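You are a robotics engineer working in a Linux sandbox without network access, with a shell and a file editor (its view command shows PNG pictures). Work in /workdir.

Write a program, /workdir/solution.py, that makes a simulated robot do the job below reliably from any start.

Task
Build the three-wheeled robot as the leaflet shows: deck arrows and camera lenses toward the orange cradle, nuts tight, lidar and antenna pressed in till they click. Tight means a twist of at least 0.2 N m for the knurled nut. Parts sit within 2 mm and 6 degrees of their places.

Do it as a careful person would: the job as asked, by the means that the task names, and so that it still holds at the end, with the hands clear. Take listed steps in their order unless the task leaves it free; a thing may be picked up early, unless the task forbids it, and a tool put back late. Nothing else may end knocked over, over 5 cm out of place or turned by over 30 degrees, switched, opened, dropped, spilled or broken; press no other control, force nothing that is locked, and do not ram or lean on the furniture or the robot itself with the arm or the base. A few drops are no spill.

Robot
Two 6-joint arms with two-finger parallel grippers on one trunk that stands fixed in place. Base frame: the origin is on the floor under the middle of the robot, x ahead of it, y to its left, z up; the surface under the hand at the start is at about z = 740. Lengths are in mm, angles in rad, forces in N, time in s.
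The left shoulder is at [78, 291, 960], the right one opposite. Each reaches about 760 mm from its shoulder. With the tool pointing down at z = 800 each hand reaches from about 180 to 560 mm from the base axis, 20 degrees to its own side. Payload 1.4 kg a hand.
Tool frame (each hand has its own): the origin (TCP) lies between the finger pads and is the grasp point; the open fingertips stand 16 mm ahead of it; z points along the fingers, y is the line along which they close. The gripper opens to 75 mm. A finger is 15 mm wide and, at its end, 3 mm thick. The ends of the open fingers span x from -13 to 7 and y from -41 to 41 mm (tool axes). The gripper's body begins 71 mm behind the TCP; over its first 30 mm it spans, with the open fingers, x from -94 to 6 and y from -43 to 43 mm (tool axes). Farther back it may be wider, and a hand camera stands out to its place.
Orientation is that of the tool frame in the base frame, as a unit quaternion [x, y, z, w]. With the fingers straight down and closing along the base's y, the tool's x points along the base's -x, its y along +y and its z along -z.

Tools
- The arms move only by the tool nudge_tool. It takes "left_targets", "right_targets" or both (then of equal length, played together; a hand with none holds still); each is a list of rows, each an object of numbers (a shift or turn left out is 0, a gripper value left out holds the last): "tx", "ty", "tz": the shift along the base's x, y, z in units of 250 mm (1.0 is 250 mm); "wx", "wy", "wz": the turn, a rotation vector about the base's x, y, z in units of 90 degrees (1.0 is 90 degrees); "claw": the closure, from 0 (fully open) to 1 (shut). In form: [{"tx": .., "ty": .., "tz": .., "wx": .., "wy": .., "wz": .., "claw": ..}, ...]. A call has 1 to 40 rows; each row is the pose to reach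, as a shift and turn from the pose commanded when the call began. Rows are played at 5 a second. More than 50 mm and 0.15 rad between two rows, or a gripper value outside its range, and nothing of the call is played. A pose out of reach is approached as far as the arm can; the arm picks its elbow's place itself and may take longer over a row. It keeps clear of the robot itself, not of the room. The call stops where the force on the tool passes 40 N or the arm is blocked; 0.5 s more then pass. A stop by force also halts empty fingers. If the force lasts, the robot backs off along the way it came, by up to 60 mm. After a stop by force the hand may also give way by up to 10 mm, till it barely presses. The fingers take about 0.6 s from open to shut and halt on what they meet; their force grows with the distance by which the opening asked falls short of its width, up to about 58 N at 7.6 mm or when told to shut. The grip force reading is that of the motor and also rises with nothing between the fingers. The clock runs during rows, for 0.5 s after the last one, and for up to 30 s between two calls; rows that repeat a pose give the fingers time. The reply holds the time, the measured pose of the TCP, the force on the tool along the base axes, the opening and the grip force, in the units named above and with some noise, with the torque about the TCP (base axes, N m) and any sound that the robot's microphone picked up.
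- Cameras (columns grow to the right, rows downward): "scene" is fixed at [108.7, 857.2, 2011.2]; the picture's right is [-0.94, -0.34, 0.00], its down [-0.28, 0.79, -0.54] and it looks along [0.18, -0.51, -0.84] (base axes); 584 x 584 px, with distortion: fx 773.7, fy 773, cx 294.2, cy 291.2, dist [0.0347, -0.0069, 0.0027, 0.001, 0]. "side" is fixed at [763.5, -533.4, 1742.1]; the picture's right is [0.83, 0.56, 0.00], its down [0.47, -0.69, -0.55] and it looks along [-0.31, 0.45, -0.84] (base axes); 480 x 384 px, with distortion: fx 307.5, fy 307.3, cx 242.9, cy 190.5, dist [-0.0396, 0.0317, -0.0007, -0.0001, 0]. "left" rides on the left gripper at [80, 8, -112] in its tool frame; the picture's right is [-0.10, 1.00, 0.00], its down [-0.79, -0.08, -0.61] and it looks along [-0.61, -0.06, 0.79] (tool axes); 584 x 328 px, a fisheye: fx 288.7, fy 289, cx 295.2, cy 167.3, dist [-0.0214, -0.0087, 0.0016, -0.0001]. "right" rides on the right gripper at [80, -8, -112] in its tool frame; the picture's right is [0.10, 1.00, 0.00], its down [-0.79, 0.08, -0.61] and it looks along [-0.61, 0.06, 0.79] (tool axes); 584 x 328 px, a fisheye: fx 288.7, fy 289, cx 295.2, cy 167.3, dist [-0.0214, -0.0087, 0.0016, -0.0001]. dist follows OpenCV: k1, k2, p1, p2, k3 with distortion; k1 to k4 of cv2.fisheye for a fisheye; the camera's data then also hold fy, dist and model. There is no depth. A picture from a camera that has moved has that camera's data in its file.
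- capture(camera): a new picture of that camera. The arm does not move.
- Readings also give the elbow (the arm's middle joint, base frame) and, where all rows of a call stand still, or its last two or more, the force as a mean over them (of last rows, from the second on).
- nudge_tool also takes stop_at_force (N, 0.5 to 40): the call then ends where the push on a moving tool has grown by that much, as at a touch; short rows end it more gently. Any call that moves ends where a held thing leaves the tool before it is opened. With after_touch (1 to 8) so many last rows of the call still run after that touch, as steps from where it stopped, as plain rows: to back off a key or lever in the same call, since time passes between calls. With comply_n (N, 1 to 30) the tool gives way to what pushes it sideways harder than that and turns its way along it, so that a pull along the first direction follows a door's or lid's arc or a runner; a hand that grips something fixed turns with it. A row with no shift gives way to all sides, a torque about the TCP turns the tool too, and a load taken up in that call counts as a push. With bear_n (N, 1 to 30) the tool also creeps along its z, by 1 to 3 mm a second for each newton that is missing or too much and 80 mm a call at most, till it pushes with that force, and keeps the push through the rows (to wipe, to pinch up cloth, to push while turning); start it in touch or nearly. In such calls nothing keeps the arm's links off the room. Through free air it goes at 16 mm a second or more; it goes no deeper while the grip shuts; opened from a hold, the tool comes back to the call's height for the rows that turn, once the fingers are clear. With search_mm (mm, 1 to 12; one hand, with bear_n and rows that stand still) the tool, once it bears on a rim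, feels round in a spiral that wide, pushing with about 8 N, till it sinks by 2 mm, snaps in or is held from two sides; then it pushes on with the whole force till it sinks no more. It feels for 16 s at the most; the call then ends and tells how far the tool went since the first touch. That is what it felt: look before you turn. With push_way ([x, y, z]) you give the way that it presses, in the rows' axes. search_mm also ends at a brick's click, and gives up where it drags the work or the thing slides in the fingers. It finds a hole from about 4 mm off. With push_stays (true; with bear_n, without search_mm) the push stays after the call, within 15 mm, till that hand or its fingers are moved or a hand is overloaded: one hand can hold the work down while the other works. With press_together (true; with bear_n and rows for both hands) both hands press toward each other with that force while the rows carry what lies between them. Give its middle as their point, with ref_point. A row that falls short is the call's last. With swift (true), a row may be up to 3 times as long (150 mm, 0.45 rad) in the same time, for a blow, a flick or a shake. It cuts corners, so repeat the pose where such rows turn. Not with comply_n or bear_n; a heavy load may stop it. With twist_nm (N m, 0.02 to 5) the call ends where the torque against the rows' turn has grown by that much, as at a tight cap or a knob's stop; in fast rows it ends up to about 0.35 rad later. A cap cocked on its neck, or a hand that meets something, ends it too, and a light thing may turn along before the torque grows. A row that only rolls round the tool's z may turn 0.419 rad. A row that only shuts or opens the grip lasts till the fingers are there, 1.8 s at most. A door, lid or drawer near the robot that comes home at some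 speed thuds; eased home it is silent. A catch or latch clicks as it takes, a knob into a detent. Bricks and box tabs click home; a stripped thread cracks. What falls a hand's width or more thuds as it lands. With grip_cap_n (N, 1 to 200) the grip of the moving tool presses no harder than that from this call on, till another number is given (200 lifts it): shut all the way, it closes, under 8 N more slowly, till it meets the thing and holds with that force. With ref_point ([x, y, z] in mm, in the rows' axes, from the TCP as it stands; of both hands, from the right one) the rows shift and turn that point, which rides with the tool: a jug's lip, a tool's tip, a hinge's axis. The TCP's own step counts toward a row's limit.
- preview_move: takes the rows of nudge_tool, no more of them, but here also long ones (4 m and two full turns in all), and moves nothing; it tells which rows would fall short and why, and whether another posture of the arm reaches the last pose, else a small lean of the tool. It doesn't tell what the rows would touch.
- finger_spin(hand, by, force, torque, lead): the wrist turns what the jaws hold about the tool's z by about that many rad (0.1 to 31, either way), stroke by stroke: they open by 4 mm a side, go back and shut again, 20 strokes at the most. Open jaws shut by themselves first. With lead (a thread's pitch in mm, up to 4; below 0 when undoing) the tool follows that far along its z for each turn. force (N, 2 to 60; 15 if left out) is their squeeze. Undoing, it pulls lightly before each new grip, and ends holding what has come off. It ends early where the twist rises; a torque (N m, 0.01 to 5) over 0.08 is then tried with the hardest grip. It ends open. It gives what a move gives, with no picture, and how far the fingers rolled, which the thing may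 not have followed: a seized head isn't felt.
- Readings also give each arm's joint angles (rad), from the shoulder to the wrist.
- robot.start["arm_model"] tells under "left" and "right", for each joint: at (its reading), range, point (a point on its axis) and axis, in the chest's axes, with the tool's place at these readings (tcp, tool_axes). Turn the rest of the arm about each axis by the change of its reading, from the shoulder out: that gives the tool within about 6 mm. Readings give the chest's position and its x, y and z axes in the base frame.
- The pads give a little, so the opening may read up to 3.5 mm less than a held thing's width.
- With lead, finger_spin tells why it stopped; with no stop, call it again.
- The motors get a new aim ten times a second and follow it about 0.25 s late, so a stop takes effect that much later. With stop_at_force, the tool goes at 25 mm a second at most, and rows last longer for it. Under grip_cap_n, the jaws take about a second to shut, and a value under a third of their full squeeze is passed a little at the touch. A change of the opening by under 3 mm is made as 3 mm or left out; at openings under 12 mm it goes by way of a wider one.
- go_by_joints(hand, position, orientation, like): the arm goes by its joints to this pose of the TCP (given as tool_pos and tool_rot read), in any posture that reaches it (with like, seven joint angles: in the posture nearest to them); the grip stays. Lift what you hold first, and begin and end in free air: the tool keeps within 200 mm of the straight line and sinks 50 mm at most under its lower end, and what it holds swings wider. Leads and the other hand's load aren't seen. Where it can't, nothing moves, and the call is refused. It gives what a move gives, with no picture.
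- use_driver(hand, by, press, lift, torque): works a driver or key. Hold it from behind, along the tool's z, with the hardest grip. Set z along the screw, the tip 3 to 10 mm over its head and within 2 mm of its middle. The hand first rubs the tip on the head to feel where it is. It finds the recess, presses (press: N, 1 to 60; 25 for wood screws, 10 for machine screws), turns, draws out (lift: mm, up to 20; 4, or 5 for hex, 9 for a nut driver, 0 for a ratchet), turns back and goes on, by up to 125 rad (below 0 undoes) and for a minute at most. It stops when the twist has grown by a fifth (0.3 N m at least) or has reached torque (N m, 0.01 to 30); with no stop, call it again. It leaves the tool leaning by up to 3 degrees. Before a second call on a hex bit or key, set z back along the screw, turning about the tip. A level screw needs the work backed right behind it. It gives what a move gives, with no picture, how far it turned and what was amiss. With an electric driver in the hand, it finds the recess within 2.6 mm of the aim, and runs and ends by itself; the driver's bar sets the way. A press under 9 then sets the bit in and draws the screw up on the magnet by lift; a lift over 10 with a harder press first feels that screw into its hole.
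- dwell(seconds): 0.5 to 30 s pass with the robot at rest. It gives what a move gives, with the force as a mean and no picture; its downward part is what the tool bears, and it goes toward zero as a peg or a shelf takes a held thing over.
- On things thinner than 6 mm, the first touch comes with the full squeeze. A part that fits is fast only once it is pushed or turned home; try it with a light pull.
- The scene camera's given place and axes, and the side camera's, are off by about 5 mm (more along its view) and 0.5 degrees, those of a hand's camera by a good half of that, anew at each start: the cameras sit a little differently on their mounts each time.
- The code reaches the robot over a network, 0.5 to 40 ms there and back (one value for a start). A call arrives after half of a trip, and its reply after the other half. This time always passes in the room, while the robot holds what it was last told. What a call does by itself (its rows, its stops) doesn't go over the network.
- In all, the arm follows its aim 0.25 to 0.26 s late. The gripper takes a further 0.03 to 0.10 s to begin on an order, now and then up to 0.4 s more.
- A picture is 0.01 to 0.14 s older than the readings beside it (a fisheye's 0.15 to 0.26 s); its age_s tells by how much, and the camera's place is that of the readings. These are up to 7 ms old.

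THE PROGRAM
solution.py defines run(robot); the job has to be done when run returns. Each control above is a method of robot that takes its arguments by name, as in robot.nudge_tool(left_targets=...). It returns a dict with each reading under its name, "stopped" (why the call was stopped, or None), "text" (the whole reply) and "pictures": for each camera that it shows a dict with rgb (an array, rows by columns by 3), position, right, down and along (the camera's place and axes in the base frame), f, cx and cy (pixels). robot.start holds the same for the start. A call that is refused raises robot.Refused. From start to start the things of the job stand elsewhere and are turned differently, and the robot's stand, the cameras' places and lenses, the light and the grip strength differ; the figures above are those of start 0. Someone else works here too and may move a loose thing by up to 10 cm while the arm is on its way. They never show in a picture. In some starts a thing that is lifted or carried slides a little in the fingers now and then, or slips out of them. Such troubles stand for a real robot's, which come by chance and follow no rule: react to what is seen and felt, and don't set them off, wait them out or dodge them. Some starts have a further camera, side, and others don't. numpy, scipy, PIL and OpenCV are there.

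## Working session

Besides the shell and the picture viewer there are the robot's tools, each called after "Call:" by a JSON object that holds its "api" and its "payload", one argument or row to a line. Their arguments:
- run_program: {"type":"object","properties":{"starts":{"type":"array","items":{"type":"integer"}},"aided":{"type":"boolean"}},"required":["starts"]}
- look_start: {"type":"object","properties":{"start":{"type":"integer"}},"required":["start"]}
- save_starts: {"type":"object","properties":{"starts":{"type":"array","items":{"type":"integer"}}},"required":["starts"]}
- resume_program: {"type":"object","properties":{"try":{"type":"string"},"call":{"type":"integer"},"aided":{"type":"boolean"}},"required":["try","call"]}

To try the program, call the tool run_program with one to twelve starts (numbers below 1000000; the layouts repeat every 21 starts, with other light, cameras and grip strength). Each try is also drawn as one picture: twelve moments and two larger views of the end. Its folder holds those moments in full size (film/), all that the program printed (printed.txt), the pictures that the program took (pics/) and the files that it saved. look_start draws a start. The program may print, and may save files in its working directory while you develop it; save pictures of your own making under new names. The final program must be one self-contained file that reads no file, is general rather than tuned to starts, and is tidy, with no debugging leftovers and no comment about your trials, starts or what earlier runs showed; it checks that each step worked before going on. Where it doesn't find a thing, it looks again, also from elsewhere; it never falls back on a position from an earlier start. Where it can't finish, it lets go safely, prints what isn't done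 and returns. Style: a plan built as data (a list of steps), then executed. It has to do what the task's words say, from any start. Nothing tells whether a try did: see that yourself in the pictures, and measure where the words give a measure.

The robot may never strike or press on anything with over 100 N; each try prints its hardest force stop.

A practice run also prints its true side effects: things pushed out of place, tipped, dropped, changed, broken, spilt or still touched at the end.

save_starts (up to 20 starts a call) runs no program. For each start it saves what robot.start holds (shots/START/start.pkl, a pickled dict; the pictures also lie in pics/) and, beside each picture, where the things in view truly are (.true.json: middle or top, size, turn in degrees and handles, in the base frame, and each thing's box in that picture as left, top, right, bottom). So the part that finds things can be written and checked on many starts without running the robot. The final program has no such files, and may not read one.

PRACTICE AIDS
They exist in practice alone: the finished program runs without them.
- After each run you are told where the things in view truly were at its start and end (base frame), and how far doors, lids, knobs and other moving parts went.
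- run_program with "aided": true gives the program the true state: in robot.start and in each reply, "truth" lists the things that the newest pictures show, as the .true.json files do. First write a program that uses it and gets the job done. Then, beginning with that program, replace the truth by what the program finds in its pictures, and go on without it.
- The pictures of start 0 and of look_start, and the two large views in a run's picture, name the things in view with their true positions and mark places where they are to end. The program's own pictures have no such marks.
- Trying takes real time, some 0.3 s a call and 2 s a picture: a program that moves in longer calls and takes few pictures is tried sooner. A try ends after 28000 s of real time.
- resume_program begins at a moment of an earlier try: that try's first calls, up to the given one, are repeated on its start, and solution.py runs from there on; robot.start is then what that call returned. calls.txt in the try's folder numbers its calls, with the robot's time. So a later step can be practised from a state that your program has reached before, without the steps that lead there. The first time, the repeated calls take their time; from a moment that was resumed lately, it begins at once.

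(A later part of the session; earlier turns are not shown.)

View /workdir/tmp/a.png

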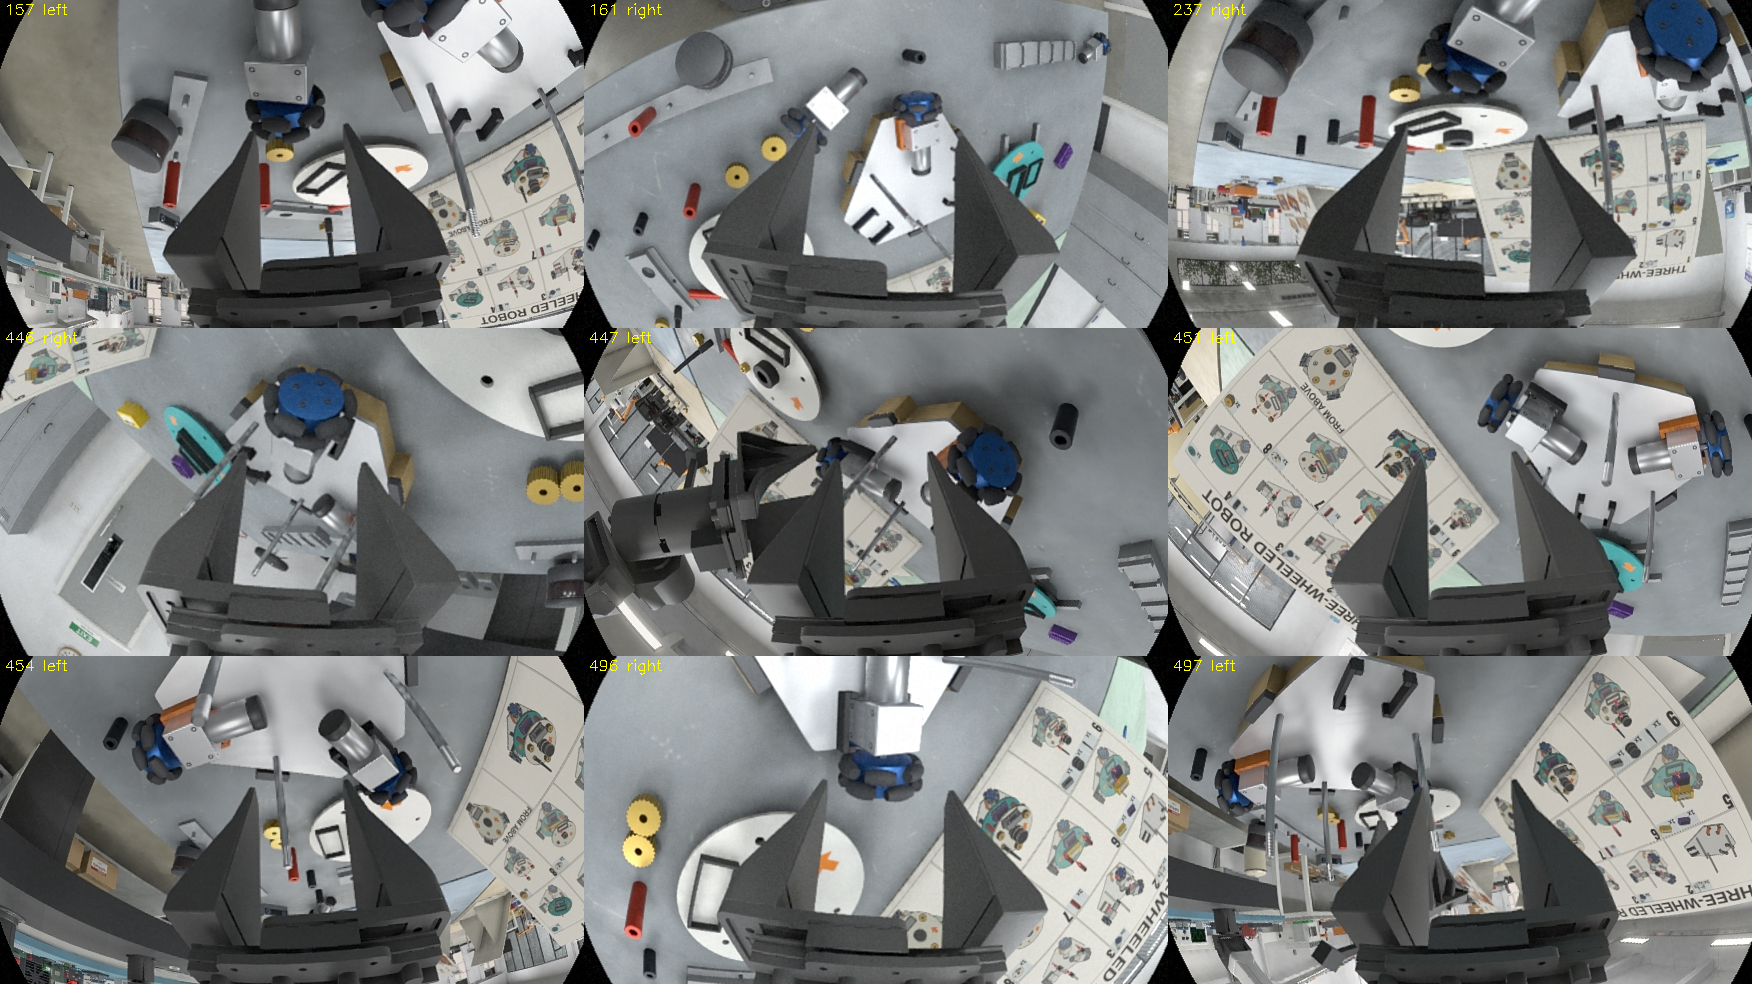

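```bash
cd /workdir; wc -l src/*.py; cat src/i_grasps.py
```

```text
   153 src/a_math.py
   136 src/b_shapes.py
   176 src/c_parts.py
   515 src/d_vision.py
   221 src/e_search.py
   260 src/f_arm.py
   149 src/g_space.py
   194 src/h_eyes.py
   237 src/i_grasps.py
   572 src/j_hands.py
    37 src/k_plan.py
  2650 total
# ---------------------------------------------------------------- grasps and moves

HOVER, DETOUR, GRAZE = 45.0, 2.5, -2.0
NUT_WIDTH, NUT_FREE = 26.2, 37.5
ACROSS = turn("z", np.pi / 2)
PAD = np.array([(4.9, 13.3), (-3.6, 13.3), (-22, -8), (4.9, -8)])
LOW_BALLS = np.array([(82, 0, -115, 18), (5, 0, 14.5, 1.5), (-3, 0, 14.5, 1.5), (-85, 0, -66, 14), (-44, 0, -165, 35)])
PINCHES = turn("y", np.pi - radians(np.arange(42, 63, 2))) @ shift(4.6, 0, -14.3)

# Pairs of faces that the pads can take: the frame between them, whose y is the line of closing, then their
# distance and their half sizes along x and z. A cylinder is touched along a line, so one half size is 0.
HANDLES = {
    "drive": [(np.eye(4), 35.1, 13.5, 14.4),
              *((shift(29.2) @ turn("x", radians(roll)), 51.2, 9.5, 0) for roll in range(-36, 37, 9))],
    "short": [(np.eye(4), 14, 0, 15)],
    "long": [(np.eye(4), 14, 0, 25)],
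    "lower": [(shift(-8.1, 0, 10) @ ACROSS, 42.4, 39, 6), (shift(52.1, 0, 7.5) @ ACROSS, 40.4, 31, 3.5),
              (shift(52.1, 0, 7.5), 62.4, 20, 3.5), *((shift(-8.1, y, 10), 2.3, 12, 6) for y in (-38.1, 38.1))],
    "upper": [*((shift(z=10.5) @ way, 37, 0, 6.5) for way in ROUND[:12]), (shift(57.9, 0, 7.5) @ ACROSS, 30.3, 36, 3.5)],
    "nut": [(shift(z=11.65), NUT_WIDTH, 0, 5.3)],
    "battery": [(shift(z=15) @ ACROSS, 35.3, 35.5, 15), (shift(z=15), 71, 17.6, 15)],
    "computer": [(shift(z=8.35) @ ACROSS, 33, 27.6, 8.35), (shift(z=8.35), 55.2, 16.5, 8.35)],
    "stereo": [(shift(z=14) @ ACROSS, 22.6, 14, 14), (shift(z=14), 64.6, 11.3, 14)],
    "lidar": [(shift(z=32.8), 46.2, 0, 10.5)],
    "antenna": [(shift(z=48), 8.3, 0, 20)],
}


class Grasps:
    """The tool poses, in a part's frame, at which the pads hold it firmly and nothing else of the hand touches it."""

    def __init__(self, kind):
        shape, found, pad = SHAPES[kind], [], ConvexHull(PAD).equations
        leans = turn("y", np.pi + radians(np.arange(-135, 136, 7.5)))
        for frame, width, half_x, half_z in HANDLES[kind]:
            face = np.array([(x, 0, z) for x in np.arange(-half_x, half_x + 0.1, 1.5) for z in np.arange(-half_z, half_z + 0.1, 0.5)])
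            heights = np.linspace(-half_z, half_z, 2 * int(half_z / 6) + 3) if half_z else [0]
            anchors = [(0, 0, z) for z in heights] + [(x, 0, half_z / 2) for x in (5 - half_x, half_x - 5) if half_x > 15]
            depths = shift(z=[-4.5, -8, -11.5] if half_x * half_z == 0 else [-7.5, -11])
            for depth, anchor in itertools.product(depths, pose(at=anchors)):
                tools = (anchor @ leans[:, None] @ HALF_TURNS @ depth).reshape(-1, 4, 4)
                points = carry(inverse(tools), face)[..., ::2]
                touch = (points @ pad[:, :2].T + pad[:, 2] < 0).all(-1)[..., None]
                count = touch.sum(1) + 1e-6
                middle = (points * touch).sum(1) / count
                extent = np.sqrt(((points - middle[:, None]) ** 2 * touch).sum((1, 2)) / count[:, 0])
                tools = frame @ tools
                balls = placed(tools, hand_balls("left", width + 5))
                gap = (shape.distance(balls[..., :3].reshape(-1, 3)).reshape(len(tools), -1) - balls[..., 3]).min(1)
                lever = norm(tools[:, :3, 3] + 7 * tools[:, :3, 2] - shape.middle, axis=1)
                cost = ((3.5 / np.maximum(extent, 0.1)) ** 2 + (lever / 40) ** 2 + (max(width - 55, 0) / 9) ** 2
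                        + 2 * (width < 6) + 2 * abs(frame[2, 1]) + 0.7 * (half_z == 0))
                found += [(tools[k], width, cost[k]) for k in np.flatnonzero((extent > 1.9) & (gap > 0.5))]
        tools, widths, costs = (np.array(column) for column in zip(*found))
        signs = ((KINDS[kind].turns[:, None] @ tools) * np.sqrt(np.arange(2, 18)).reshape(4, 4)).sum((2, 3)).min(0)
        unlike = np.unique(signs.round(5), return_index=True)[1]
        self.tools, self.widths, self.costs = tools[unlike], widths[unlike], costs[unlike]


@dataclass
class Move:
    """One pick and one put of a part: at its seat if final, else on the bench."""
    arm: Arm
    grasp: np.ndarray
    width: float
    target: np.ndarray
    final: bool
    cost: float


@dataclass
class Stroke:
    """A turn of the hand round a nut: its first pose from the nut's foot, the angle, and where on that it comes down.

    It follows the nut down to the lowest height only, so as to pass over whatever stands beside it.
    """
    arm: Arm
    first: np.ndarray
    span: float
    entry: float
    lowest: float


class Planner:
    """Chooses hand and grasp for taking a part to its seat, or to a spot on the bench from which that is easier."""

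    def __init__(self, rig):
        self.rig, self.sight, self.grasps = rig, rig.sight, {kind: Grasps(kind) for kind in HANDLES}

    def costs(self, body, frames, grasps, widths, rise=HOVER, careful=True, stretch=8):
        """For each arm, part frame and grasp, how awkward it is to come down on the part from that far above."""
        tools = frames[:, None] @ grasps
        low = (tools[..., 2, :] @ np.c_[LOW_BALLS[:, :3], np.ones(len(LOW_BALLS))].T - LOW_BALLS[:, 3]).min(-1)
        index = np.nonzero((low > BENCH + GRAZE) & (tools[..., 2, 2] < 0.05) & (abs(tools[..., 2, 1]) < 0.7))
        costs = np.full((2, *tools.shape[:2]), np.inf)
        for arm, cost in zip(self.rig.arms.values(), costs):
            ends = arm.joints_for(shift(z=[0, rise])[:, None] @ tools[index])
            cost[index] = arm.strain(ends).mean(0) + 0.8 * (1 + tools[index][:, 2, 2]) + 2 * tools[index][:, 2, 1] ** 2
            elbow = np.nan_to_num(ends[..., 2]).min(0)
            cost[index] += stretch * (np.maximum(1.05 - elbow, 0) ** 2 + np.maximum(1.4 - elbow, 0) ** 2 / 25)
            if careful:
                space, gaps = Space(arm, skip=[body]), np.where(np.isfinite(cost), FAR, GRAZE)
                for height, width in itertools.product(rise * np.linspace(0, 1, 3 + int(rise / 40)) ** 1.5, set(widths)):
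                    open_ = np.argwhere((gaps > GRAZE) & (widths == width))
                    for first in range(0, len(open_), 250):
                        chunk = tuple(open_[first:first + 250].T)
                        found = space.clearance(arm.joints_for(backed(tools[chunk], height)), min(width + 7, OPEN), loaded=False)
                        gaps[chunk] = np.minimum(gaps[chunk], np.nan_to_num(found, nan=GRAZE))
                cost += np.where(gaps > GRAZE, np.maximum(6 - gaps, 0) ** 2 / 14 + 8 * np.maximum(1 - gaps, 0), np.inf)
        return costs

    def spots(self, body):
        """Part frames at free places, indexed by place and heading, then by turns that don't matter; and their costs."""
        sight, shape, known = self.sight, body.shape, KINDS[body.kind]
        places = np.mgrid[215:620:13, -600:600:13, BENCH:BENCH + 1].reshape(3, -1).T + np.r_[sight.random.uniform(0, 13, 2), 0]
        if body.kind in DECKS:
            places[:80] = carry(sight.station, DECK_RACKS.repeat(40, 0) + sight.random.uniform(-1, 1, (80, 3)) * (28, 24, 0))
        reach = norm((shape.edge_points - shape.middle)[:, :2], axis=1).max()
        disc = np.mgrid[-96:97:12, -96:97:12, 9:10].reshape(3, -1).T
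        disc = np.vstack([disc[norm(disc[:, :2], axis=1) < reach], *carry(ROUND, [(reach, 0, 9), (reach, 0, 60)])])
        balls = placed(pose(at=places), np.c_[disc, np.zeros(len(disc))])
        room = Space(self.rig.arms["left"], skip=[body]).gaps(balls, floor=1).min(1)
        room[:80] *= 2 if body.kind in DECKS else 1
        room[~sight.on_bench(places, reach + 25)] = 0
        far = np.array([norm((places - arm_base(hand))[:, :2], axis=1) for hand in HANDS])
        chosen, free = [], room > 6.5
        for distance in [far.max(0), *far] * 6:
            if free.any():
                chosen.append(np.where(free, abs(distance - 400) / 10 - np.minimum(room, 25), np.inf).argmin())
                free &= norm(places - places[chosen[-1]], axis=1) > 30 + 3 * len(chosen)
        stance = known.stances[0] @ shift(*-shape.middle)
        stance = shift(z=-carry(stance, shape.corners)[:, 2].min()) @ stance
        headings = UPRIGHT if len(known.turns) >= len(ROUND) else ROUND[:len(ROUND) // len(known.turns)]
        frames = pose(at=places[chosen])[:, None, None] @ headings[:, None] @ stance @ known.turns
        return frames.reshape(-1, len(known.turns), 4, 4), np.repeat(np.maximum(25 - room[chosen], 0) / 15, len(headings))

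    def plan(self, body, seats, seat_costs, rise, whim):
        """The first move of the cheapest way to any of these seat frames; None if the part cannot be taken where it is.

        The costs of the picks are blurred by the whim, so that a further try is not the same as the last.
        """
        grasps, turns = self.grasps[body.kind], KINDS[body.kind].turns
        picks = self.costs(body, self.sight.where(body) @ turns, grasps.tools, grasps.widths)
        picks += whim * self.sight.random.random(picks.shape) + whim * self.sight.random.random((2, 1, 1))
        puts = self.costs(body, seats, grasps.tools, grasps.widths, rise, stretch=50) + seat_costs[..., None]
        ranks = [(costs.min((0, 1)) + grasps.costs) for costs in (picks, puts)]
        if not np.isfinite(ranks[0]).any():
            return None
        chosen = np.unique([np.argsort(rank)[:150] for rank in (*ranks, (picks.min(1) + puts.min(1)).min(0) + grasps.costs)])
        picks, puts, effort = picks[..., chosen], puts[..., chosen], grasps.costs[chosen]
        tools, widths = grasps.tools[chosen], grasps.widths[chosen]
        taken, seated = picks.min(1) + effort, puts.min(1)
        onward = seated
        if (taken + seated).min() >= ranks[0].min() + ranks[1].min() + DETOUR:
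            spots, spot_costs = self.spots(body)
            rests = self.costs(body, spots.reshape(-1, 4, 4), tools, widths, careful=False).reshape(2, *spots.shape[:2], len(chosen))
            checked = set()
            while len(spots):
                onward, rest = seated, rests.min(2)
                for _ in range(2):
                    values = (rest + (onward + effort)[:, None]).min((0, 2)) + spot_costs + DETOUR
                    detours = rest + values[:, None]
                    onward = np.minimum(seated, detours.min(1))
                side, grasp = np.unravel_index((taken + onward).argmin(), taken.shape)
                spot = detours[side, :, grasp].argmin()
                if spot in checked or seated[side, grasp] <= onward[side, grasp]:
                    break
                checked.add(spot)
                rests[:, spot] = self.costs(body, spots[spot], tools, widths)
        total = taken + onward
        note("plan", body.kind, "direct", (taken + seated).min(), "best", total.min(), "pick", ranks[0].min(), "seat", ranks[1].min())  #dbg
        if not np.isfinite(total).any():
            raise Trouble(f"no grasp takes the {body.name} to its place")
        side, grasp = np.unravel_index(total.argmin(), total.shape)
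        final = seated[side, grasp] <= onward[side, grasp]
        target = seats[puts[side, :, grasp].argmin()] if final else spots[spot, rests[side, spot, :, grasp].argmin()]
        spun = turns[picks[side, :, grasp].argmin()]
        return Move(self.rig.arms[HANDS[side]], spun @ tools[grasp], widths[grasp], target @ inverse(spun), final, total.min())

    def stroke(self, body, seat, whim):
        """A long and easy clockwise turn of the nut; the whim makes it another and a shorter one."""
        grasps, frames = self.grasps[body.kind], pose(at=seat[:3, 3]) @ ROUND[::-1]
        costs, entries = (np.tile(self.costs(body, frames, grasps.tools, grasps.widths + 5, rise, stretch=stretch), (1, 2, 1))
                          for rise, stretch in ((8, 100), (HOVER + 8, 8)))
        costs += grasps.costs + 30 * (grasps.tools[:, 2, 2] > -0.68) + whim * self.sight.random.random((2, 1, len(grasps.costs)))
        best = np.inf, None
        for count in range(2, 15 - 3 * whim):
            downs = sliding_window_view(entries, count + 1, 1) + abs(np.arange(count + 1) - count / 2) / 2
            effort = (sliding_window_view(costs, count + 1, 1).mean(-1) + downs.min(-1) / 4 + 6) / count
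            choice = np.unravel_index(effort.argmin(), effort.shape)
            if effort[choice] < best[0]:
                best = effort[choice], (*choice, count * radians(15), downs[choice].argmin() * radians(15))
        if not best[1]:
            raise Trouble(f"no hand can turn the {body.name}")
        side, start, grasp, span, entry = best[1]
        arm, first = self.rig.arms[HANDS[side]], ROUND[-1 - start % len(ROUND)] @ grasps.tools[grasp]
        postures = arm.joints_for(pose(at=seat[:3, 3]) @ turn("z", np.linspace(0, -span, 30)) @ first)
        gap = min(Space(arm, skip=[body]).clearance(postures, NUT_FREE + more, loaded=False).min() for more in (0, 4, 8))
        return Stroke(arm, first, span, entry, min(4 - gap, 3.5))

    def haul(self, body, whim):
        """The arm, a pinch that bites past the part's nearer flank however askew, its width, and a free way to drag it nearer."""
        frame, tools, sizes = self.sight.where(body), [], []
        points, middle = carry(frame, body.shape.edge_points), carry(frame, body.shape.middle)
        heights = BENCH + np.maximum(np.array([0.6, 0.75, 0.9]) * np.ptp(points[:, 2]), 13)
        for heading, bite, height in itertools.product(turn("z", radians(np.arange(-90, 91, 6))), (5, 7, 9, 12, 16), heights):
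            along, across = (points @ heading[:3, :2]).T
            tip = along[abs(across - (across.max() + across.min()) / 2) > np.ptp(across) / 2 - 0.7].min() + bite
            low, high = np.percentile(across[along < tip + 4], (0, 100))
            if high - low < OPEN - 7:
                tools += list(heading @ shift(tip, (low + high) / 2, height) @ PINCHES)
                sizes += [(4 * np.ceil((high - low) / 4), bite)] * len(PINCHES)
        tools, (widths, bites) = np.reshape(tools, (-1, 4, 4)), np.reshape(sizes, (-1, 2)).T
        costs = self.costs(body, UPRIGHT, tools, widths, stretch=2)[:, 0] + 120 / bites + (np.maximum(widths - 52, 0) / 7) ** 2
        if not np.isfinite(costs).any():
            return None
        side, best = np.unravel_index((costs + whim * self.sight.random.random(costs.shape)).argmin(), costs.shape)
        arm = self.rig.arms[HANDS[side]]
        out = arm.outward(middle)
        ways = carry(turn("z", radians(np.arange(-75, 76, 15))), np.outer((-35, -55, -80), out)).reshape(-1, 3) + 2 * UP
        stages = pose(at=ways[:, None] * np.linspace(0.25, 1, 4)[:, None])
        room = Space(arm, skip=[body]).gaps(placed(stages, np.r_[middle, norm((points - middle)[:, :2], axis=1).max()][None]), floor=1)
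        efforts = self.costs(body, stages.reshape(-1, 4, 4), tools[[best]], widths[[best]], 10, stretch=0)[side].reshape(len(ways), -1)
        efforts = np.minimum(efforts, 100).mean(1) + np.maximum(8 - room, 0).max((1, 2)) + ways @ out / 4
        note("haul", arm.hand, "cost", costs[side, best], "bite", bites[best], "width", widths[best], "lean", np.degrees(np.arccos(-tools[best][2, 2])), np.degrees(arm.joints_for(tools[best])), "way", ways[efforts.argmin()], efforts.min(), room[efforts.argmin()].min())  #dbg
        return arm, inverse(frame) @ tools[best], widths[best], ways[efforts.argmin()]

    def spot_for(self, arm):
        """Where the arm can set down what it holds."""
        body = arm.load
        spots, spot_costs = self.spots(body)
        frames, grasp = spots.reshape(-1, 4, 4), inverse(self.sight.belief.values[body])
        for careful in (True, False):
            costs = self.costs(body, frames, grasp[None], np.array([arm.opening]), careful=careful)[HANDS.index(arm.hand), :, 0]
            if np.isfinite(costs).any():
                return frames[(costs + spot_costs.repeat(spots.shape[1])).argmin()]
        raise Trouble(f"there is no place to set the {body.name} down")
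```

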